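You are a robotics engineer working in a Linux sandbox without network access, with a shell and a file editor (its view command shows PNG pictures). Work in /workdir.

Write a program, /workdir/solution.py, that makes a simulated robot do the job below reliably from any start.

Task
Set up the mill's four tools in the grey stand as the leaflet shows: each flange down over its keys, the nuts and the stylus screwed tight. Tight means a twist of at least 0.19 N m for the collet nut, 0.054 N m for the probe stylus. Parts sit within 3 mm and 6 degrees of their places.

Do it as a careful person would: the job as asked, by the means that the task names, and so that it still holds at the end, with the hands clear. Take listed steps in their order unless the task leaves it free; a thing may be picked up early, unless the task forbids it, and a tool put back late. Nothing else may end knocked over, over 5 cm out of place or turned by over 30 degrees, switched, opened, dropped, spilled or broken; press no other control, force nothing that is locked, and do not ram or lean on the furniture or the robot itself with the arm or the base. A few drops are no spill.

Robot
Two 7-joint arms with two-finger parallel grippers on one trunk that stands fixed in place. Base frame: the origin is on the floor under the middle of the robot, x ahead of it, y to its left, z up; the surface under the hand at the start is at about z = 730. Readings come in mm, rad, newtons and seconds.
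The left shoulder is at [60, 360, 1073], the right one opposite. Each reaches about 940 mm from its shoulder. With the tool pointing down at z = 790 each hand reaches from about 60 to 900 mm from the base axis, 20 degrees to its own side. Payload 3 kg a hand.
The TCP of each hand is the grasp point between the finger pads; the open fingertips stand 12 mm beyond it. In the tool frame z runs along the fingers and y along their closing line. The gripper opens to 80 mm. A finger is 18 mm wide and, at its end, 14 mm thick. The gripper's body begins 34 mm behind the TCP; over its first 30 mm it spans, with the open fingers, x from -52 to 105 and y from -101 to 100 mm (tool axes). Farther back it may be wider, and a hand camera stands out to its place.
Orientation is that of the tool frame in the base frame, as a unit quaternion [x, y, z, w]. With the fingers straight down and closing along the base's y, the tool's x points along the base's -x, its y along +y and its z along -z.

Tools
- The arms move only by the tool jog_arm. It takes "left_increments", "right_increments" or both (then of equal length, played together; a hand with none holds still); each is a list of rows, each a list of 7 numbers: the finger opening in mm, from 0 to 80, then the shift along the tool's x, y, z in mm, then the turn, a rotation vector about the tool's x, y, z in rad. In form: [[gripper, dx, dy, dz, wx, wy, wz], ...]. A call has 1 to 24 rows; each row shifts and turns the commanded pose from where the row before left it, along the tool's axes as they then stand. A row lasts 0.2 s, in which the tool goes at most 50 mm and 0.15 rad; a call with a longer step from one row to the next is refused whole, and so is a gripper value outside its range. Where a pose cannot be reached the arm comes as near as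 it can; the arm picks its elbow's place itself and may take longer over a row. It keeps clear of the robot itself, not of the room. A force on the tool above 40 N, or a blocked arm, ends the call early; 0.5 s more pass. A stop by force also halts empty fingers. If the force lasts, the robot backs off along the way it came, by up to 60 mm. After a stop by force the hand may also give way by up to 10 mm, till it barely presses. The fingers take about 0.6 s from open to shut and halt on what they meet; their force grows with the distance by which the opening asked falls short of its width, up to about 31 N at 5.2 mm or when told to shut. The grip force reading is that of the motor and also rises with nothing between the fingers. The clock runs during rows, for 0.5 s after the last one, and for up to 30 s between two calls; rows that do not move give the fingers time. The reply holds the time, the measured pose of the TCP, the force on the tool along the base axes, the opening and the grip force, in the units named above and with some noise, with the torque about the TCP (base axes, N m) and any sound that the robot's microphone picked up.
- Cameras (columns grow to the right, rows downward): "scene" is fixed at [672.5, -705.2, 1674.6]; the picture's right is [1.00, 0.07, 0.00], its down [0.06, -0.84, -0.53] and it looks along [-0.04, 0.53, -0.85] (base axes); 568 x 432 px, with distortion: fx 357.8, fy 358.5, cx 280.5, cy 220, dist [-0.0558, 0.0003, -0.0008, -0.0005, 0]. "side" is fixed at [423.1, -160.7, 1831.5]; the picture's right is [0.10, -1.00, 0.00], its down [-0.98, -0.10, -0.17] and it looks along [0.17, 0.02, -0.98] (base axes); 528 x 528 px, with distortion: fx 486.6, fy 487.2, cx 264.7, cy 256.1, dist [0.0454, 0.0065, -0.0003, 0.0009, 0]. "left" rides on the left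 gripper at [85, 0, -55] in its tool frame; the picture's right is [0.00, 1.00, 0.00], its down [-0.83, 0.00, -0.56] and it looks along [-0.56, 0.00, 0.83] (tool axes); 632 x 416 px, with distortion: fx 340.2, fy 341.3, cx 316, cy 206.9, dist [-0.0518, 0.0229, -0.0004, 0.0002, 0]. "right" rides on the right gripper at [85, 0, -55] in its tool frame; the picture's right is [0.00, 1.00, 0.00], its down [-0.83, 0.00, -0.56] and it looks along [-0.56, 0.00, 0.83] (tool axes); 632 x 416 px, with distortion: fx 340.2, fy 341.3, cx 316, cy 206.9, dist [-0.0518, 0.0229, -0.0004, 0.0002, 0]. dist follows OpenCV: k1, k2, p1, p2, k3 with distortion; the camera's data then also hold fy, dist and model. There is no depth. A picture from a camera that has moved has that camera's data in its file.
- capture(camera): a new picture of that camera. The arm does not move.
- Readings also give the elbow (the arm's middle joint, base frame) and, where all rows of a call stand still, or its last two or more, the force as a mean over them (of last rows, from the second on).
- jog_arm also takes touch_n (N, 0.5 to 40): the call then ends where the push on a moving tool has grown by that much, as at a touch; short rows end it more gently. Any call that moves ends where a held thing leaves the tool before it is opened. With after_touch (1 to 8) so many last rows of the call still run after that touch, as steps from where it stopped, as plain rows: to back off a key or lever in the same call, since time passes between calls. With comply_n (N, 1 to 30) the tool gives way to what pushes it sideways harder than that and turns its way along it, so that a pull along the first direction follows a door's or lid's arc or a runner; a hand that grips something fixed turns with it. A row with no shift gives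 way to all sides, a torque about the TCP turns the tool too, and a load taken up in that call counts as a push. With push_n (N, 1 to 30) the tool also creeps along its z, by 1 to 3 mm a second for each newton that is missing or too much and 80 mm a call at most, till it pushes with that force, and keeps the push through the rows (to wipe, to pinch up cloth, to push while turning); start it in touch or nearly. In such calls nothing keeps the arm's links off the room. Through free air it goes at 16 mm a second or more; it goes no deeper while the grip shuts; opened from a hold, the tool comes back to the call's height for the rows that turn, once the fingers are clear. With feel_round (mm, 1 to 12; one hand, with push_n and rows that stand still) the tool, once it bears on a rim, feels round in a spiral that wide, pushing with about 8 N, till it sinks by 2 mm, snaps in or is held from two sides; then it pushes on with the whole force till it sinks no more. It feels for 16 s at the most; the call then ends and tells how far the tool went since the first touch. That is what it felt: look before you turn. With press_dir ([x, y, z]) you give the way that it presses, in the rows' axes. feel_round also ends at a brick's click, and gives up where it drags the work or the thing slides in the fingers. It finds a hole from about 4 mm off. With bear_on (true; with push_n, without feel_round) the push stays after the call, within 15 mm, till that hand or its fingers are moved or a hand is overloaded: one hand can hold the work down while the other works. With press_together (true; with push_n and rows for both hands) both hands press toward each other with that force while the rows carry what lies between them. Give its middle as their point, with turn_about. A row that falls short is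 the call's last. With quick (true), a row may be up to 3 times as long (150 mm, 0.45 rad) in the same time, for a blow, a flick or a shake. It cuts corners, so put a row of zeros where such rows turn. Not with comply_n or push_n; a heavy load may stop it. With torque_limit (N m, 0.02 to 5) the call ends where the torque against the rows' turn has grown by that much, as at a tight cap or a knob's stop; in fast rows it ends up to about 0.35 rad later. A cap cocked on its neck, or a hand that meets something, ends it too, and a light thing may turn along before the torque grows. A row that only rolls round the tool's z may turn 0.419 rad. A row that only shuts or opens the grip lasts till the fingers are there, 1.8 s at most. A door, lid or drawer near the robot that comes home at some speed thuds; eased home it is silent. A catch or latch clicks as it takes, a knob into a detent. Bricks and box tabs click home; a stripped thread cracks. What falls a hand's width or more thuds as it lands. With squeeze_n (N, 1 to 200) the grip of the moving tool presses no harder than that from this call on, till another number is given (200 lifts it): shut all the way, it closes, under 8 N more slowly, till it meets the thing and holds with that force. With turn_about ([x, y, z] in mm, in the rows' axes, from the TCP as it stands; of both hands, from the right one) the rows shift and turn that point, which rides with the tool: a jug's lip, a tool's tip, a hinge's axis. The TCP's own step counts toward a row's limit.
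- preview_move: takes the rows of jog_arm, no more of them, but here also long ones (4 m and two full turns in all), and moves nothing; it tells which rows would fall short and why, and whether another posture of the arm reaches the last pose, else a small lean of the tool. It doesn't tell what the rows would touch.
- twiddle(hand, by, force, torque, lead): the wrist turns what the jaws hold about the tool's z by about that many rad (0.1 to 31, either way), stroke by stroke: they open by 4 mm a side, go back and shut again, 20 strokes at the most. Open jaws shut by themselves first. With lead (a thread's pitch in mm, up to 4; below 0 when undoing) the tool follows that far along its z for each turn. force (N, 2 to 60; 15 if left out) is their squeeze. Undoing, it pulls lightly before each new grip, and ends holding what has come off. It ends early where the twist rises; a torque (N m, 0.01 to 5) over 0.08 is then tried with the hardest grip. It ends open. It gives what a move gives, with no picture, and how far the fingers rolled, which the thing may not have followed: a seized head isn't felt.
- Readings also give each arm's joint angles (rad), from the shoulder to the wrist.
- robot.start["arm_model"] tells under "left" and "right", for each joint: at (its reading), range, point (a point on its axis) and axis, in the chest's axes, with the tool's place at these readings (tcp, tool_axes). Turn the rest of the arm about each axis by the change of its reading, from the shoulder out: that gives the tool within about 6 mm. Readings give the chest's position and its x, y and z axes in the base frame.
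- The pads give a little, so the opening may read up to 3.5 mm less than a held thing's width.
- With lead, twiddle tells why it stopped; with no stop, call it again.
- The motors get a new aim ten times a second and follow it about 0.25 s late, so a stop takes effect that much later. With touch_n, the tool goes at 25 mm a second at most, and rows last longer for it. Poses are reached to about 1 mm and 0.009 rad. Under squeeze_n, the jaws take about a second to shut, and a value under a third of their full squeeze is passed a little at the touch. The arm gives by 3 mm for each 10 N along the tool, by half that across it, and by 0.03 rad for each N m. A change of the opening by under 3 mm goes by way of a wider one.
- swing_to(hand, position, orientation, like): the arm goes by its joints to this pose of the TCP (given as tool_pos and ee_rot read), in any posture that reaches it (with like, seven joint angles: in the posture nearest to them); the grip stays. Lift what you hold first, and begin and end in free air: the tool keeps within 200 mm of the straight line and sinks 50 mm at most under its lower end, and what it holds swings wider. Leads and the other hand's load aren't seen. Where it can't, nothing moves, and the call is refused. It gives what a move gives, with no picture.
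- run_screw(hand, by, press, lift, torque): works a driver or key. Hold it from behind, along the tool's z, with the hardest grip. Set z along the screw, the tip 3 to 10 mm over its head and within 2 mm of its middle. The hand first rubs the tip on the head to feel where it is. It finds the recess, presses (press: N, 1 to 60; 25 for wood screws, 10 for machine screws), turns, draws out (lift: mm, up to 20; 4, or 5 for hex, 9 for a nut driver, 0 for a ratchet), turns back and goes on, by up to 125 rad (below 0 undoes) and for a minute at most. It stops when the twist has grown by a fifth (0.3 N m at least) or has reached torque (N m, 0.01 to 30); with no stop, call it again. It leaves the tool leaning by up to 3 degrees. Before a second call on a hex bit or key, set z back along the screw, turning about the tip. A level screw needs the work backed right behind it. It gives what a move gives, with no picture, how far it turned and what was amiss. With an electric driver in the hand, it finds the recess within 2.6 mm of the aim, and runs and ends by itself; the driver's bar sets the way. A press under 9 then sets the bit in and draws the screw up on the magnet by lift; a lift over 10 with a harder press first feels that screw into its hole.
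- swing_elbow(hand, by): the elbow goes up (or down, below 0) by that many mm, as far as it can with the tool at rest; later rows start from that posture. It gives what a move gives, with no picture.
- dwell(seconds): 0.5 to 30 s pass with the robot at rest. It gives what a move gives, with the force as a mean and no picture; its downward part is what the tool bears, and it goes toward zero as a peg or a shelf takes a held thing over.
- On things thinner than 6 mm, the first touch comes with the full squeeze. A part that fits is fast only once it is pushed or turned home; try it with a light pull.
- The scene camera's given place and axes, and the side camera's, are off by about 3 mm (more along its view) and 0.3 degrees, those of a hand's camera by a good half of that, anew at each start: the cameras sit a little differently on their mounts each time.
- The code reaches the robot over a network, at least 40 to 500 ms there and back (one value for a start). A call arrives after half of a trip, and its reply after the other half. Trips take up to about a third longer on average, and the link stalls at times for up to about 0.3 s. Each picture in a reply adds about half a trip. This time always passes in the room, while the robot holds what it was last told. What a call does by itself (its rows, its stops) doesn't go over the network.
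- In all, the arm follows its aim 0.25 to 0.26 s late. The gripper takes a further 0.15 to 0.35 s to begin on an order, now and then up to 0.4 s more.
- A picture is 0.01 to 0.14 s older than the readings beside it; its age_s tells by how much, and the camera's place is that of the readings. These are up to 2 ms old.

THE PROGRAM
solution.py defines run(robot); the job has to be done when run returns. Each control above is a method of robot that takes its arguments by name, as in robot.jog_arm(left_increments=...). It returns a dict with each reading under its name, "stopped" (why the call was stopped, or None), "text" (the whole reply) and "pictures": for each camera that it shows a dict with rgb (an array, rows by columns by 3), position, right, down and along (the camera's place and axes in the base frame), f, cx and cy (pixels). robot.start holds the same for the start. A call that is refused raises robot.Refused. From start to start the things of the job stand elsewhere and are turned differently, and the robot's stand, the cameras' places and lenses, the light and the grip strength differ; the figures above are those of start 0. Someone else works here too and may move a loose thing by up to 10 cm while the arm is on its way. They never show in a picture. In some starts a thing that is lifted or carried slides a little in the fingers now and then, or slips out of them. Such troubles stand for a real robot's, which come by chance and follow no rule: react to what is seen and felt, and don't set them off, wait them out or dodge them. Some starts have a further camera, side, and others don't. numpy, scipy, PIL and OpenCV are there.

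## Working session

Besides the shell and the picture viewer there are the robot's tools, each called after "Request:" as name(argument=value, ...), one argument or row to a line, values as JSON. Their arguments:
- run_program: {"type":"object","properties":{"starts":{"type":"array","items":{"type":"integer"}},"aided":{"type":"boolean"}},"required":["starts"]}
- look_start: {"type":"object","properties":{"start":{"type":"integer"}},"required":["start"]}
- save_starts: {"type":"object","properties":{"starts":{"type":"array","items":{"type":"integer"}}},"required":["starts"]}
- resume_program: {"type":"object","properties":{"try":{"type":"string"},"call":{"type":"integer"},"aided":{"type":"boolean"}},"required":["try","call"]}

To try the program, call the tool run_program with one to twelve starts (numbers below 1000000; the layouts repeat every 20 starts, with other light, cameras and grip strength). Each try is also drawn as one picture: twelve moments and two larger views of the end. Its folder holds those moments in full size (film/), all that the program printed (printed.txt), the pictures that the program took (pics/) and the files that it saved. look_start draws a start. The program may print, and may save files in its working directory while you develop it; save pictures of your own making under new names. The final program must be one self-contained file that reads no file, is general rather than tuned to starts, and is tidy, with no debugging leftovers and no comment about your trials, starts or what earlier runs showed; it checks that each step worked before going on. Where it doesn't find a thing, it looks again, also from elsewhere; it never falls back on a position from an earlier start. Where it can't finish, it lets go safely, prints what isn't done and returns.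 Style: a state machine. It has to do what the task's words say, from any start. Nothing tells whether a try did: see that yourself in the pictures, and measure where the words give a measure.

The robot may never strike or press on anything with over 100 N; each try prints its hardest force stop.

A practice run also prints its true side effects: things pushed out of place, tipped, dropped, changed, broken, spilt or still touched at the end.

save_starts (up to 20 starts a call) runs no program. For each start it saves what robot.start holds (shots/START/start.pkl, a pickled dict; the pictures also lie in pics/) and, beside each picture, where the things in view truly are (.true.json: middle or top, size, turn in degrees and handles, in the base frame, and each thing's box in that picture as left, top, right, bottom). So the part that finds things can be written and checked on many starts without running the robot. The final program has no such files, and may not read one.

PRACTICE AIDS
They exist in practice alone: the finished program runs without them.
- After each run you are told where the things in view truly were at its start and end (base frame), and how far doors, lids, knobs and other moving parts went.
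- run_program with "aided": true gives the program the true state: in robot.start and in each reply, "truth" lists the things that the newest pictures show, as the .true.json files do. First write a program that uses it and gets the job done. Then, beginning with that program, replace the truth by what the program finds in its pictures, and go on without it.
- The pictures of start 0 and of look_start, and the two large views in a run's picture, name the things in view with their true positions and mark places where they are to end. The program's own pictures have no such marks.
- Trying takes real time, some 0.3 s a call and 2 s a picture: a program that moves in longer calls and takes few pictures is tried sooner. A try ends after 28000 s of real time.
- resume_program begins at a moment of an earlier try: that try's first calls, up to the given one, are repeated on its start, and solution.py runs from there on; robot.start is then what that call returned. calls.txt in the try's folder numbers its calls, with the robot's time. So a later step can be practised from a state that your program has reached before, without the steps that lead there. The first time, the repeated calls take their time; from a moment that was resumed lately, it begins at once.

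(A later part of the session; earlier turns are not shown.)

```bash
cd /workdir && ls && wc -l src/* && cat src/0_doc.txt src/a_*.py src/b_*.py
```

```text
brief.sh
build.py
cams.pkl
data.py
debug.py
ed.py
exp
geo.py
held.py
lab.py
mock.py
mont.py
pics
runs
shots
show.sh
solution.py
src
src_016
start0
story.py
t_b.py
t_c.py
t_cal.py
t_ch.py
t_ch2.py
t_col.py
t_find.py
t_free.py
t_hunt.py
t_o.py
t_ov.py
t_p.py
t_prof.py
t_rect.py
t_room.py
t_s.py
t_sec.py
t_stand.py
t_stand2.py
t_stand3.py
v
    5 src/0_doc.txt
   90 src/a_geometry.py
  213 src/b_models.py
  198 src/c_pictures.py
  184 src/d_finding.py
  298 src/e_world.py
  152 src/f_arm.py
  211 src/g_plans.py
  472 src/h_job.py
 1823 total
"""Sets up the mill's four tools in the stand, in the leaflet's order.

The right hand does the work and its camera finds everything, by fitting the shapes of the fixtures and parts to
the edges in its pictures. Lengths are in mm and angles in degrees.
"""
import functools
import itertools
import math
from collections import namedtuple
from typing import NamedTuple

import cv2
import numpy as np
from scipy import ndimage
from scipy.spatial import ConvexHull
from scipy.spatial.transform import Rotation

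UP = np.array([0.0, 0.0, 1.0])


# ---------------------------------------------------------------- geometry

def unit(vector):
    vector = np.asarray(vector, float)
    return vector / np.maximum(np.linalg.norm(vector, axis=-1, keepdims=True), 1e-9)


def heading(degrees):
    angle = np.radians(degrees)
    return np.stack([np.cos(angle), np.sin(angle), np.zeros_like(angle)], -1)


def bearing(vector):
    return math.degrees(math.atan2(vector[1], vector[0]))


def wrap(degrees, period=360.0):
    return (degrees + period / 2) % period - period / 2


def tilt(axis):
    return math.degrees(math.acos(np.clip(axis[2], -1, 1)))


def turned(rotvec):
    return cv2.Rodrigues(np.asarray(rotvec, float))[0]


def frame_along(axis, towards):
    """Rows x, y, z of the frame with z along the axis and x on the side of `towards`."""
    side = unit(np.cross(axis, np.asarray(towards) + [1e-4, 2e-4, 0.0]))
    return np.stack([np.cross(side, axis), side, np.broadcast_to(axis, side.shape)], -2)


def steps(low, high, spacing):
    return np.linspace(low, high, max(2, math.ceil(abs(high - low) / spacing) + 1))


def grid(*ranges):
    return np.stack(np.meshgrid(*ranges, indexing="ij"), -1).reshape(-1, len(ranges))


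def ramp(value, zero, one):
    return np.clip((value - zero) / (one - zero), 0.0, 1.0)


Frame = namedtuple("Frame", "place axes")


def to_base(frame, points):
    return frame.place + points @ frame.axes


def to_local(frame, points):
    return (points - frame.place) @ frame.axes.T


Edges = namedtuple("Edges", "points tangents weights")


def join_edges(pieces):
    return Edges(*(np.concatenate(column) for column in zip(*pieces)))


def line_edges(start, end, spacing, weight=1.0):
    start, end = np.asarray(start, float), np.asarray(end, float)
    count = max(1, round(np.linalg.norm(end - start) / spacing))
    share = (np.arange(count)[:, None] + 0.5) / count
    return Edges(start + share * (end - start), np.tile(unit(end - start), (count, 1)), np.full(count, weight))


def circle_edges(centre, radius, spacing):
    count = max(8, round(2 * math.pi * radius / spacing))
    angles = (np.arange(count) + 0.5) * 360.0 / count
    return Edges(centre + radius * heading(angles), heading(angles + 90), np.ones(count))


# ---------------------------------------------------------------- the hand

SHOULDER, REACH = np.array([60.0, -360.0, 1073.0]), 795.0
PAD = np.array([0.0, 0.0, 3.0])
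CAMERA_PLACE, CAMERA_AXIS = np.array([85.0, 0.0, -55.0]), np.array([-0.56, 0.0, 0.83])


def in_reach(points, spare=0.0):
    return np.linalg.norm((points - SHOULDER)[..., :2], axis=-1) < REACH - spare


class Pose(namedtuple("Pose", "place yaw pitch roll", defaults=[0.0])):
    """A pose of the hand. Pitch leans the fingertips away from the camera; roll tips the closing line."""

    @property
    def axes(self):
        """The tool's x, y and z as rows."""
        forward, side = heading(self.yaw), heading(self.yaw + 90)
        cos, sin = math.cos(math.radians(self.roll)), math.sin(math.radians(self.roll))
        up, closing = cos * UP - sin * side, cos * side + sin * UP
        cos, sin = math.cos(math.radians(self.pitch)), math.sin(math.radians(self.pitch))
        return np.array([-cos * forward - sin * up, closing, sin * forward - cos * up])

    def shifted(self, shift):
        return self._replace(place=self.place + shift)

    def raised(self, height):
        return self.shifted(height * UP)


# ---------------------------------------------------------------- the parts' shapes

class Solid:
    """A turned shape: corners (radius, height, paint of the next face), from the foot up the outside."""

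    def __init__(self, *profile):
        self.corners = np.array([corner[:2] for corner in profile], float)
        self.paints = [corner[2] for corner in profile]
        self.radius, self.length = self.corners.max(0)
        self.spacing = math.sqrt(self.radius * self.length) / 14
        self.sides = np.roll(self.corners, -1, 0) - self.corners
        self.normals = unit(self.sides[:, ::-1] * [1, -1])
        section = np.zeros((int(4 * self.length) + 12, int(8 * self.radius) + 12), np.uint8)
        self.zero = np.array([section.shape[1] // 2, 6])
        for mirror in (-4, 4):
            cv2.fillPoly(section, [(self.corners * [mirror, 4] + self.zero).round().astype(np.int32)], 1)
        self.core = cv2.erode(section, np.ones((5, 5), np.uint8))
        self.looks = {}
        hull = np.r_[self.corners, self.corners * [-1, 1]]
        hull = hull[ConvexHull(hull).vertices]
        faces = np.roll(hull, -1, 0) - hull
        faces = faces[(faces[:, 1] > -1e-6) & (np.linalg.norm(faces, axis=1) > 0.2 * self.radius + 0.08 * self.length)]
        self.rests = unit(faces)[:, 0]      # the upward part of its axis in each way that it can lie
        self.rest_shares = np.linalg.norm(faces, axis=1) / np.linalg.norm(faces, axis=1).sum()

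    @functools.lru_cache(maxsize=None)
    def skin(self, spacing):
        """Points all over the surface."""
        rings = [corner + share * side for corner, side in zip(self.corners, self.sides)
                 for share in steps(0, 1, spacing / np.linalg.norm(side))[:-1]]
        return np.concatenate([circle_edges(height * UP, radius, spacing).points for radius, height in rings])

    def seen(self, points, eye):
        """Which points are not hidden by the solid itself."""
        way = points[:, None] + unit(eye - points)[:, None] * np.geomspace(1, 1.5 * self.length, 48)[:, None]
        column = np.minimum(4 * np.hypot(way[..., 0], way[..., 1]) + self.zero[0], self.core.shape[1] - 1)
        row = np.clip(4 * way[..., 2] + self.zero[1], 0, self.core.shape[0] - 1)
        return ~self.core[row.astype(int), column.astype(int)].any(1)

    def facing(self, face, points, eye):
        outward = unit(points * [1, 1, 0])
        return ((self.normals[face, 0] * outward + self.normals[face, 1] * UP) * unit(eye - points)).sum(1)

    def outline(self, eye, floor=-1.0, spacing=None):
        """The edges seen from `eye`, given in the solid's frame, that lie above the height `floor`."""
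        spacing, pieces = spacing or self.spacing, []
        away, side = math.hypot(*eye[:2]), bearing(eye)
        for k, (radius, height) in enumerate(self.corners):
            if radius > 0:
                rim = circle_edges(height * UP, radius, spacing)
                fronts = [self.facing(face, rim.points, eye) > 0 for face in (k - 1, k)]
                sharp = self.normals[k - 1] @ self.normals[k] < 0.8
                inner = 0.8 if self.paints[k - 1] != self.paints[k] else 0.3 * sharp
                weights = np.where(fronts[0] != fronts[1], 1.0, inner * fronts[0])
                pieces.append(rim._replace(weights=weights))
            outward, upward = self.normals[k]
            cosine = (radius - upward * (eye[2] - height) / outward) / max(away, 1e-6) if outward > 0.05 else 2
            if abs(cosine) < 1 and np.linalg.norm(self.sides[k]) > 0.7 * spacing:
                for sign in (-1, 1):
                    span = np.array([heading(side + sign * math.degrees(math.acos(cosine))), UP])
                    pieces.append(line_edges(self.corners[k] @ span, (self.corners[k] + self.sides[k]) @ span, spacing))
        edges = join_edges(pieces)
        weights = edges.weights * np.linalg.norm(np.cross(edges.tangents, unit(eye - edges.points)), axis=1)
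        keep = (weights > 0.05) & (edges.points[:, 2] > floor)
        keep[keep] = self.seen(edges.points[keep], eye)
        return Edges(edges.points[keep], edges.tangents[keep], weights[keep])

    def patches(self, eye, floor):
        """Points on the faces seen from `eye`, by paint, with the area that each stands for."""
        found = {}
        for k, paint in enumerate(self.paints):
            count = math.ceil(np.linalg.norm(self.sides[k]) / (2 * self.spacing))
            for share in (np.arange(count) + 0.5) / count if paint else ():
                radius, height = self.corners[k] + share * self.sides[k]
                points = circle_edges(height * UP, radius, 2 * self.spacing).points
                area = self.facing(k, points, eye) * radius * np.linalg.norm(self.sides[k]) / count / len(points)
                keep = (area > 0) & (height > floor) & self.seen(points, eye)
                found.setdefault(paint, []).append(np.c_[points[keep], area[keep]])
        return {paint: np.concatenate(rows) for paint, rows in found.items() if sum(map(len, rows))}

    def look(self, slant, floor):
        """A thinned outline and paint samples, for an eye `slant` degrees off the axis on the x side."""
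        if (slant, floor) not in self.looks:
            eye = self.length / 2 * UP + 250 * np.array([math.sin(math.radians(slant)), 0, math.cos(math.radians(slant))])
            edges = self.outline(eye, floor)
            chosen = thinned(edges.weights, 64)
            patches = {paint: (rows[thinned(rows[:, 3], 16), :3], rows[:, 3].sum() ** 0.3)
                       for paint, rows in self.patches(eye, floor).items()}
            self.looks[slant, floor] = edges.points[chosen], edges.tangents[chosen], patches
        return self.looks[slant, floor]


def thinned(weights, count):
    total = np.cumsum(weights)
    return np.searchsorted(total, (np.arange(count) + 0.5) / count * total[-1]) if len(total) else []


def holder_shape(*nose):
    return Solid((0, 0, "steel"), (7.5, 0, "steel"), (7.5, 6, "steel"), (5, 8, "steel"), (5, 16, "steel"),
                 (11, 17, "steel"), (12.7, 22, "steel"), (22.2, 89, "steel"), (31.2, 89, "steel"), (31.4, 96, "steel"),
                 (27, 99, "steel"), (27, 102, "steel"), (31.3, 104.6, "steel"), (30.8, 112.6, "steel"), *nose)


def collet_shape(paint, bore):
    return Solid((bore, 0, "steel"), (9.2, 0, "steel"), (12.2, 21.4, paint), (12.3, 30.3, paint), (10.5, 30.5, paint),
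                 (10.3, 34.5, paint), (bore + 0.4, 34.5, None))


def cutter_shape(paint, radius, length, point):
    return Solid((0, 0, paint), (radius, 0, paint), (radius, 0.5 * length, paint),
                 (radius - 0.4, length - point, paint), (0, length, None))


CHUCK = holder_shape((18.7, 112.7, "black"), (18.7, 122, "black"), (15.6, 125, "black"), (16, 135, "steel"),
                     (15.8, 144.5, "black"), (15.2, 146.3, "black"), (13, 146.4, "black"), (13, 125, "black"),
                     (0, 125, None))
PROBE = holder_shape((21.6, 112.7, "black"), (21.6, 145, "red"), (21.6, 151, "red"), (15, 156, "red"), (9, 156, "steel"),
                     (8.8, 165.5, "steel"), (3.6, 165.5, None), (3.5, 158, None), (0, 158, None))
NUT = Solid((16, 0.2, "black"), (21, 0.3, "black"), (20.8, 21, "black"), (18, 24.5, "black"), (11.4, 24.5, "black"),
            (11, 20, "black"), (16, 20, "black"))
STYLUS = Solid((0, 0, "steel"), (3, 0, "steel"), (3, 7, "steel"), (7, 7, "steel"), (6.9, 21.5, "steel"),
               (2, 23, "steel"), (2, 43.4, "red"), (2.9, 45.7, "red"), (1.7, 48, "red"), (0, 48.7, None))


# ---------------------------------------------------------------- the fixtures

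class Fixture:
    """A flat-topped thing bolted to the bench. Its frame lies in the middle of its top, x along its length."""

    def __init__(self, paint, half_length, half_width, height):
        self.paint, self.half, self.height = paint, np.array([half_length, half_width]), height
        self.frame = None

    def corners(self, extra=(0, 0)):
        return to_base(self.frame, np.c_[(self.half + extra) * [[1, 1], [1, -1], [-1, -1], [-1, 1]], np.zeros(4)])

    def covers(self, points):
        return (np.abs(to_local(self.frame, points)[..., :2]) < self.half).all(-1)

    def outline(self, view, frame):
        eye, pieces = to_local(frame, view.eye), []
        for k in (0, 1):
            for sign in (-1, 1):
                middle, along = sign * (self.half[k] - 0.2) * np.eye(3)[k], (self.half[1 - k] - 10) * np.eye(3)[1 - k]
                pieces.append(line_edges(middle - along - UP, middle + along - UP, 6,
                                         float(sign * eye[k] < self.half[k] - 18)))
        return join_edges(pieces)


class Stand(Fixture):
    POCKETS = np.array([-123.0, -41.0, 41.0, 123.0])[:, None] * [1, 0, 0]
    KEYS = np.concatenate([POCKETS + [-28.5, 0, 7], POCKETS + [28.5, 0, 7]])
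    LABELS = ("red", "green", "blue")

    def __init__(self):
        super().__init__("slate", 172, 48, 94)

    def pocket(self, number):
        return to_base(self.frame, self.POCKETS[number])

    def outline(self, view, frame):
        eye, pieces = to_local(frame, view.eye), [super().outline(view, frame)]
        for pocket in self.POCKETS[1:3]:
            rim = circle_edges(pocket - UP, 22.7, 4)
            outward = unit(rim.points - pocket)
            pieces.append(rim._replace(weights=1.0 * (outward @ unit(eye - pocket) > 0.15) * (abs(outward[:, 1]) > 0.55)))
        for key in self.KEYS:
            for k, half in enumerate((4.5, 6.0)):
                for sign in (-1, 1):
                    middle, along = key + sign * half * np.eye(3)[k], 3.5 * np.eye(3)[1 - k]
                    pieces.append(line_edges(middle - along, middle + along, 3.5, float(sign * (eye - key)[k] < 0)))
        return join_edges(pieces)

    def face(self, views):
        """Turns the frame so that the pockets count as their coloured labels do, with y pointing to the back."""
        def labels_shown(frame):
            return max(np.mean([view.paint(paint, to_base(frame, pocket + patch))
                                for paint, pocket in zip(self.LABELS, self.POCKETS)]) for view in views)

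        patch = grid(steps(-10, 10, 4), [-49.0], steps(-18, -6, 4))
        self.frame = max(self.frame, Frame(self.frame.place, self.frame.axes * [[-1], [-1], [1]]), key=labels_shown)
```

```bash
cd /workdir && cat src/c_*.py src/d_*.py
```

```text
# ---------------------------------------------------------------- pictures

PAINTS = ("red", "green", "blue", "gold", "black", "steel", "slate", "white")


class Camera:
    """What is learnt about the hand camera: its white point and the errors of its stated place."""

    def __init__(self):
        self.white = np.full(3, 220.0)
        self.offset = np.zeros(3)
        self.mount = np.zeros(6)

    def align(self, views):
        """Ties the camera's stated places to the readings of the hand, which is what the arm is steered by."""
        self.offset = np.mean([to_base(view.hand, CAMERA_PLACE) - view.place for view in views], 0)

    def balance(self, views):
        pixels = np.concatenate([view.rgb[::2, ::2].reshape(-1, 3) for view in views])
        pale = pixels.min(1)
        self.white = pixels[pale >= np.percentile(pale, 97)].mean(0)
        for view in views:
            view.cache.clear()


class View:
    """One picture, with the maps that shapes are matched against."""

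    def __init__(self, picture, camera, hand, opening):
        self.camera, self.hand, self.rgb, self.cache = camera, hand, picture["rgb"], {}
        self.place = np.array(picture["position"], float)
        self.axes = np.array([picture["right"], picture["down"], picture["along"]], float)
        self.focal = np.array([picture["f"], picture.get("fy", picture["f"])])
        self.middle = np.array([picture["cx"], picture["cy"]])
        self.distortion = np.array(picture.get("dist", np.zeros(5)), float)
        self.clear = np.zeros(self.rgb.shape[:2], np.uint8)
        self.clear[3:-3, 3:-3] = 1
        self.heeded = np.ones(self.clear.shape, np.float32)
        for side in (-1, 1):
            for thickness, depths in ((14.5, (-7, 12.5)), (28, (-36, -7))):
                box = grid((-10, 10), side * (opening / 2 + np.array([-1, thickness])), depths)
                corners = self.project(to_base(hand, box), distort=False)
                cv2.fillConvexPoly(self.clear, cv2.convexHull(corners.round().astype(np.int32)), 0)

    def pose(self, mount=None):
        mount = self.camera.mount if mount is None else mount
        return self.place + self.camera.offset + mount[:3] @ self.axes, turned(mount[3:]) @ self.axes

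    @property
    def eye(self):
        return self.pose()[0]

    def project(self, points, mount=None, distort=True):
        eye, axes = self.pose(mount)
        seen = (points - eye) @ axes.T
        flat = np.clip(seen[..., :2] / np.maximum(seen[..., 2:], 1.0), -3, 3)
        if distort:
            k1, k2, p1, p2, k3 = self.distortion
            x, y = flat[..., 0], flat[..., 1]
            rr = np.minimum(x * x + y * y, 1.6)
            scale = 1 + rr * (k1 + rr * (k2 + rr * k3))
            flat = np.stack([x * scale + 2 * p1 * x * y + p2 * (rr + 2 * x * x),
                             y * scale + 2 * p2 * x * y + p1 * (rr + 2 * y * y)], -1)
        return flat * self.focal + self.middle

    def ground(self, pixels, height):
        """Where the rays through these pixels cross the given height."""
        eye, axes = self.pose()
        flat = ((pixels - self.middle) / self.focal).reshape(-1, 1, 2)
        flat = cv2.undistortPoints(flat, np.eye(3), self.distortion).reshape(-1, 2)
        rays = np.c_[flat, np.ones(len(flat))] @ axes
        return eye + rays * ((height - eye[2]) / np.minimum(rays[:, 2], -0.05))[:, None]

    def read(self, image, pixels):
        """The image's values at the nearest pixels; its border stands for what lies outside."""
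        rows, columns = image.shape[:2]
        index = np.rint(pixels).astype(int)
        return image[np.clip(index[..., 1], 0, rows - 1), np.clip(index[..., 0], 0, columns - 1)]

    def paint(self, name, points):
        pixels = self.project(points)
        return self.read(self.paints[..., PAINTS.index(name)], pixels) * self.read(self.clear, pixels)

    def discount(self, points, share):
        """Heeds the edges within the outline of these points only by that share."""
        hull, inside = cv2.convexHull(self.project(points).round().astype(np.int32)), np.zeros_like(self.clear)
        cv2.fillConvexPoly(inside, hull, 1)
        self.heeded[cv2.dilate(inside, None, iterations=2) > 0] *= share
        self.cache.clear()

    def cached(self, key, make):
        if key not in self.cache:
            self.cache[key] = make()
        return self.cache[key]

    @property
    def colours(self):
        return self.cached("colours", lambda: cv2.GaussianBlur(
            (self.rgb / self.camera.white).astype(np.float32), (0, 0), 0.7))

    @property
    def paints(self):
        """How well each pixel fits each paint, from 0 to 1."""
        def make():
            r, g, b = np.moveaxis(self.colours, -1, 0)
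            value = self.colours.max(-1)
            scale = value + 0.04
            strength = (value - self.colours.min(-1)) / scale
            return np.stack([
                ramp((r - np.maximum(g, b)) / scale, 0.2, 0.38) * ramp((g - b) / scale, 0.22, 0.12),
                ramp((g - np.maximum(r, b)) / scale, 0.08, 0.25),
                ramp((b - r) / scale, 0.2, 0.36) * ramp((b - g) / scale, 0.08, 0.18),
                ramp((g - b) / scale, 0.29, 0.42) * ramp((r - g) / scale, -0.1, 0.0),
                ramp(value, 0.38, 0.22) * ramp(strength, 0.45, 0.25),
                ramp(value, 0.2, 0.35) * ramp(strength, 0.4, 0.15),
                ramp((b - r) / scale, -0.03, 0.05) * ramp(value, 0.75, 0.6) * ramp(value, 0.12, 0.2),
                ramp(value, 0.33, 0.45) * ramp(strength, 0.26, 0.17) * ramp((b - r) / scale, 0.08, 0.03),
            ], -1)
        return self.cached("paints", make)

    def grain(self, blur):
        """Direction of the heeded edges as (cos, sin) of twice their normal's angle, faded where they are faint."""
        def make():
            tone = cv2.GaussianBlur(np.sqrt(self.colours), (0, 0), blur)
            gx, gy = (cv2.Sobel(tone, cv2.CV_32F, *order, scale=0.125) for order in ((1, 0), (0, 1)))
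            xx, yy, xy = (gx * gx).sum(-1), (gy * gy).sum(-1), (gx * gy).sum(-1)
            heeded = cv2.dilate(self.heeded, np.ones((3, 3), np.uint8), iterations=round(blur))
            return np.stack([xx - yy, 2 * xy], -1) * (heeded / (xx + yy + (0.03 / (blur + 0.5)) ** 2))[..., None]
        return self.cached(blur, make)

    def normals(self, points, tangents, mount=None):
        pixels = self.project(points, mount)
        along = unit(self.project(points + 0.2 * tangents, mount) - pixels)
        return pixels, np.stack([-along[..., 1], along[..., 0]], -1)

    def nearest_edges(self, pixels, normals, reach):
        """For each pixel: the offset along its normal to the likeliest edge, and how distinct that is."""
        offsets = np.arange(-reach - 1.0, reach + 1.01, 0.25)
        where = (pixels[:, None] + offsets[:, None] * normals[:, None]).astype(np.float32)
        profile = cv2.remap(self.colours, where[..., 0], where[..., 1], cv2.INTER_CUBIC)
        slope = np.linalg.norm(profile[:, 4:] - profile[:, :-4], axis=-1) / np.sqrt(
            np.maximum(profile.mean((1, 2)), 0.1))[:, None]
        offsets = offsets[2:-2]
        before, peak, after = slope[:, :-2], slope[:, 1:-1], slope[:, 2:]
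        merit = peak * ((peak >= before) & (peak > after)) * np.exp(-0.5 * (offsets[1:-1] / (0.7 * reach)) ** 2)
        best = (np.arange(len(pixels)), merit.argmax(1))
        bend = np.maximum(2 * peak[best] - before[best] - after[best], 1e-6)
        offset = offsets[1:-1][best[1]] + 0.25 * np.clip(0.5 * (after[best] - before[best]) / bend, -1, 1)
        return offset, ramp(peak[best], 0.015, 0.08) * (merit[best] > 0)


Fit = namedtuple("Fit", "frame mount support")


def fit_edges(outline, frame, views, slack, mount_slack=0.0, reaches=(4, 2.5, 2, 1.5, 1.5)):
    """Moves a rigid model until its edges lie on those of the pictures.

    outline(view, frame) gives the visible edges in the model's own frame. slack is how far each of the three
    shifts and three turns (in that frame) may be off, 0 for not at all; mount_slack likewise for the camera.
    """
    slack = np.r_[slack, np.broadcast_to(mount_slack, 6)]
    free = np.flatnonzero(slack)
    mount = views[0].camera.mount

    def placed(state):
        return Fit(Frame(to_base(frame, state[:3]), turned(state[3:6]).T @ frame.axes), mount + state[6:], 0.0)

    def misses(state, matches):
        now = placed(state)
        return np.concatenate([((view.project(to_base(now.frame, points), now.mount) - goals) * normals).sum(1)
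                               for view, points, goals, normals, _, _ in matches])

    state, support = np.zeros(12), 0.0
    for reach in reaches:
        now, matches = placed(state), []
        for view in views:
            edges = outline(view, now.frame)
            pixels, normals = view.normals(to_base(now.frame, edges.points), edges.tangents @ now.frame.axes, now.mount)
            use = (view.read(view.clear, pixels) > 0) & (edges.weights > 0)
            if use.any():
                offset, distinct = view.nearest_edges(pixels[use], normals[use], reach)
                matches.append((view, edges.points[use], pixels[use] + offset[:, None] * normals[use], normals[use],
                                distinct, edges.weights[use]))
        if not matches:
            break
        distinct, weights = (np.concatenate([match[k] for match in matches]) for k in (4, 5))
        miss = misses(state, matches)
        slopes = np.stack([(misses(state + 1e-4 * np.eye(12)[k], matches) - miss) / 1e-4 for k in free], 1)
        for _ in range(6):
            trust = distinct * weights / (1 + (miss / (0.3 * reach)) ** 2)
            step = -np.linalg.solve(slopes.T @ (slopes * trust[:, None]) + np.diag(slack[free] ** -2.0),
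                                    slopes.T @ (trust * miss) + state[free] / slack[free] ** 2)
            state[free] += step
            miss = miss + slopes @ step
        support = float(np.average(ramp(distinct, 0, 0.4) * ramp(np.abs(miss), 1.3, 0.7), weights=weights))
    return placed(state)._replace(support=support)


# ---------------------------------------------------------------- finding things

AREA = ((250.0, 1050.0), (-950.0, 550.0))


def plan_view(views, paint, height, cell):
    """The paint as it would lie at that height, seen from above; rows run along x, columns along y."""
    xs, ys = (np.arange(*span, cell) for span in AREA)
    points = grid(xs, ys, [height])
    total = sum(view.paint(paint, points) for view in views)
    count = sum(view.read(view.clear, view.project(points)) for view in views)
    return (total / np.maximum(count, 1)).reshape(len(xs), len(ys)).astype(np.float32)


def find_fixture(fixture, views, bench):
    """Looks for a patch of the fixture's paint and size, and fits its outline. True if it is there."""
    cell, top = 4.0, bench + fixture.height
    painted = plan_view(views, fixture.paint, top, cell)
    brass = plan_view(views, "gold", top + 8, cell) if isinstance(fixture, Stand) else None
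    offsets = cell * np.arange(-50, 51)
    best = (-np.inf, None)
    for yaw in range(0, 180, 3):
        axes = frame_along(UP, heading(yaw))
        local = (grid(offsets, offsets, [0.0]) @ axes.T).reshape(len(offsets), len(offsets), 3)[..., :2]
        beyond = (np.abs(local) - fixture.half).max(-1)
        inside, outside = (beyond < 0) & (beyond > -14), (beyond > 0) & (beyond < 14)
        score = cv2.filter2D(painted, -1, inside / inside.sum() - outside / outside.sum())
        if brass is not None:
            keys = (np.abs(local[..., None, :] - Stand.KEYS[:, :2]).max(-1) < 5).any(-1)
            score += 0.5 * cv2.filter2D(brass, -1, keys / keys.sum())
        spot = np.unravel_index(score.argmax(), score.shape)
        if score[spot] > best[0]:
            best = score[spot], Frame(np.r_[np.array(AREA)[:, 0] + cell * np.array(spot), top], axes)
    fit = fit_edges(fixture.outline, best[1], views, (5, 5, 0, 0, 0, 0.05), reaches=(7, 5, 3, 2, 2))
    if best[0] > 0.3 and fit.support > 0.4:
        fixture.frame = fit.frame
    return fixture.frame is not None


def likeness(solid, centres, axes, views, floor, blur):
    """How much the pictures look like the solid at each of these poses, from 0 to about 1."""
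    axes = np.broadcast_to(axes, centres.shape)
    feet = centres - axes * solid.length / 2
    total, shown = np.zeros(len(centres)), np.zeros(len(centres))
    for view in views:
        towards = unit(view.eye - centres)
        frames = frame_along(axes, towards)
        slants = 6 * np.rint(np.degrees(np.arccos(np.clip((axes * towards).sum(1), -1, 1))) / 6).astype(int)
        slants[view.read(view.clear, view.project(centres + axes * floor / 2)) == 0] = -1
        for slant in np.unique(slants[slants >= 0]):
            these = slants == slant
            points, tangents, patches = solid.look(slant, floor)
            if not len(points):
                continue
            pixels, normals = view.normals(feet[these, None] + points @ frames[these], tangents @ frames[these])
            grain, clear = view.read(view.grain(blur), pixels), view.read(view.clear, pixels)
            nx, ny = normals[..., 0], normals[..., 1]
            edges = ((grain[..., 0] * (nx * nx - ny * ny) + grain[..., 1] * 2 * nx * ny) * clear).mean(1)
            paint = np.average([view.paint(name, feet[these, None] + spots @ frames[these]).mean(1)
                                for name, (spots, _) in patches.items()],
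                               0, [weight for _, weight in patches.values()])
            total[these] += edges * (0.25 + 0.75 * paint)
            shown[these] += clear.mean(1)
    return total / (shown + 0.1)


Sighting = namedtuple("Sighting", "score foot axis floor")
SURE, LIKELY = 0.45, 0.31      # scores

# The slack of a fit: three shifts and three turns.
LOOSE, UPRIGHT, STANDING = (3, 3, 3, 0.1, 0.1, 0), (3, 3, 3, 0, 0, 0), (3, 3, 0, 0, 0, 0)
LYING, HELD = (0, 3, 3, 0.1, 0, 0), (0.1, 0.1, 3, 0, 0, 0)


def peaks(solid, centres, axes, scores, count):
    """The indices of the best poses that differ from each other."""
    axes, left, chosen = np.broadcast_to(axes, centres.shape), scores.copy(), []
    while len(chosen) < count and left.max() > 0.05:
        chosen.append(left.argmax())
        near = np.linalg.norm(centres - centres[chosen[-1]], axis=1) < max(6.0, 0.4 * solid.radius)
        left[near & (axes @ axes[chosen[-1]] > 0.95)] = 0
    return chosen


def polish(solid, foot, axis, floor, views, slack):
    """Fits one pose to the pictures' edges, with that slack in a frame whose y is level."""
    def outline(view, frame):
        return solid.outline(to_local(frame, view.eye), floor)

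    frame = fit_edges(outline, Frame(foot, frame_along(axis, UP)), views, slack).frame
    axis = frame.axes[2]
    score = likeness(solid, (frame.place + axis * solid.length / 2)[None], axis, views, floor, 0.7)[0]
    return Sighting(float(score), frame.place, axis, floor)


def sightings(solid, centres, axes, floor, views, slack, count):
    """The best fits that start from the likeliest of the given poses, best first."""
    if not len(centres):
        return []
    axes = np.broadcast_to(axes, centres.shape)
    scores = np.concatenate([likeness(solid, centres[k:k + 4000], axes[k:k + 4000], views, floor, 1.5)
                             for k in range(0, len(centres), 4000)])
    found = [polish(solid, centres[k] - axes[k] * solid.length / 2, axes[k], floor, views, slack)
             for k in peaks(solid, centres, axes, scores, count)]
    return sorted(found, key=lambda sighting: -sighting.score)


def slot_bearing(foot, views):
    """The direction of the two drive slots in the flange of an upright holder."""
    angles = np.arange(0.0, 180.0, 0.5)
    walls = join_edges([line_edges((sign * 23.5, side * 8, 112.6), (sign * 29.5, side * 8, 112.6), 1.0)
                        for sign in (-1, 1) for side in (-1, 1)])
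    frames = frame_along(UP, heading(angles))
    score = np.zeros(len(angles))
    for view in views:
        points = foot + walls.points @ frames
        beside = (-np.sign(walls.points[:, 1:2]) * [0, 1.5, 0]) @ frames
        inside, outside = (view.paint("steel", points + sign * beside) for sign in (1, -1))
        pixels, normals = view.normals(points, walls.tangents @ frames)
        grain = view.read(view.grain(0.7), pixels)
        nx, ny = normals[..., 0], normals[..., 1]
        edges = grain[..., 0] * (nx * nx - ny * ny) + grain[..., 1] * 2 * nx * ny
        score += (np.maximum(edges, 0) * np.maximum(outside - inside + 0.2, 0)).mean(1)
    return float(angles[ndimage.gaussian_filter1d(score, 3, mode="wrap").argmax()])


def rest_height(solid, axes):
    """How high the solid's middle is when it touches a level surface with its axis in these directions."""
    sine = np.sqrt(np.maximum(1 - axes[:, 2:] ** 2, 0))
    return (solid.corners[:, 0] * sine - (solid.corners[:, 1] - solid.length / 2) * axes[:, 2:]).max(1)


def hunt(solid, spots, views, count, tries=8000):
    """Searches for the solid in any attitude over these points of the surface under it; best fits first."""
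    if not len(spots):
        return []
    random = np.random.default_rng(0)
    askew = random.random(tries) < 0.25
    rise = np.where(askew, random.uniform(-0.9, 1, tries), random.choice(solid.rests, tries, p=solid.rest_shares))
    axes = heading(random.uniform(0, 360, tries)) * np.sqrt(1 - rise ** 2)[:, None] + rise[:, None] * UP
    centres = spots[random.integers(len(spots), size=tries)] + random.uniform(-2, 2, (tries, 3)) * [1, 1, 0]
    centres[:, 2] += rest_height(solid, axes) + askew * random.uniform(-8, 12, tries)
    reach = np.linalg.norm(views[0].eye - spots.mean(0)) / views[0].focal[0]
    for blur, keep in ((3.0, 40), (2.0, 24), (1.5, 3 * count)):
        best = peaks(solid, centres, axes, likeness(solid, centres, axes, views, -1, blur), keep)
        if not best:
            return []
        jitter = random.normal(size=(2, len(best), 60, 3)) * np.linspace(0, 1.5, 60)[:, None] * blur * reach
        centres = (centres[best, None] + jitter[0]).reshape(-1, 3)
        axes = unit(axes[best, None] + jitter[1] * 2 / solid.length).reshape(-1, 3)
    centres, axes = np.r_[centres, centres], np.r_[axes, -axes]
    return sightings(solid, centres, axes, -1, views, LOOSE, count)


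def fluted_end_up(solid, sighting, views):
    """Whether a cutter's far end shows more pattern than its foot, as it does the right way round."""
    pattern = np.zeros(2)
    for view in views:
        frame = Frame(sighting.foot, frame_along(sighting.axis, view.eye - sighting.foot))
        for end, span in enumerate(((0.08, 0.4), (0.6, 0.92))):
            lines = solid.radius * heading(steps(-50, 50, 10))[:, None] + \
                    steps(*(solid.length * np.array(span)), 1.5)[:, None] * UP
            pixels = view.project(to_base(frame, lines))
            tone = np.sqrt(view.read(view.colours, pixels).mean(-1))
            pattern[end] += np.median(np.abs(tone[:, 2:] - tone[:, :-2]).mean(1))
    return pattern[1] > pattern[0]


def new_edges(view, earlier, height):
    """Marks the sharp edges that were not in an earlier picture taken from about the same place."""
    def sharpness(tone):
        return np.sqrt(sum(cv2.Sobel(tone, cv2.CV_32F, *order, scale=0.125) ** 2 for order in ((1, 0), (0, 1))).sum(-1))

    rows, columns = view.clear.shape
    pixels = grid(np.arange(rows), np.arange(columns))[:, ::-1].astype(float)
    back = earlier.project(view.ground(pixels, height)).reshape(rows, columns, 2).astype(np.float32)
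    before = cv2.remap(earlier.colours, back[..., 0], back[..., 1], cv2.INTER_LINEAR, borderMode=cv2.BORDER_REPLICATE)
    now, before = np.sqrt(view.colours), np.sqrt(before)
    before *= np.median(now / np.maximum(before, 0.05), (0, 1))
    differs = np.maximum(now - cv2.dilate(before, None), cv2.erode(before, None) - now).max(-1) > 0.04
    fresh = (sharpness(now) > 0.02) & (sharpness(now - before) > 0.02) & (cv2.dilate(differs.astype(np.uint8), None) > 0)
    return (fresh * view.clear).astype(np.float32)
```

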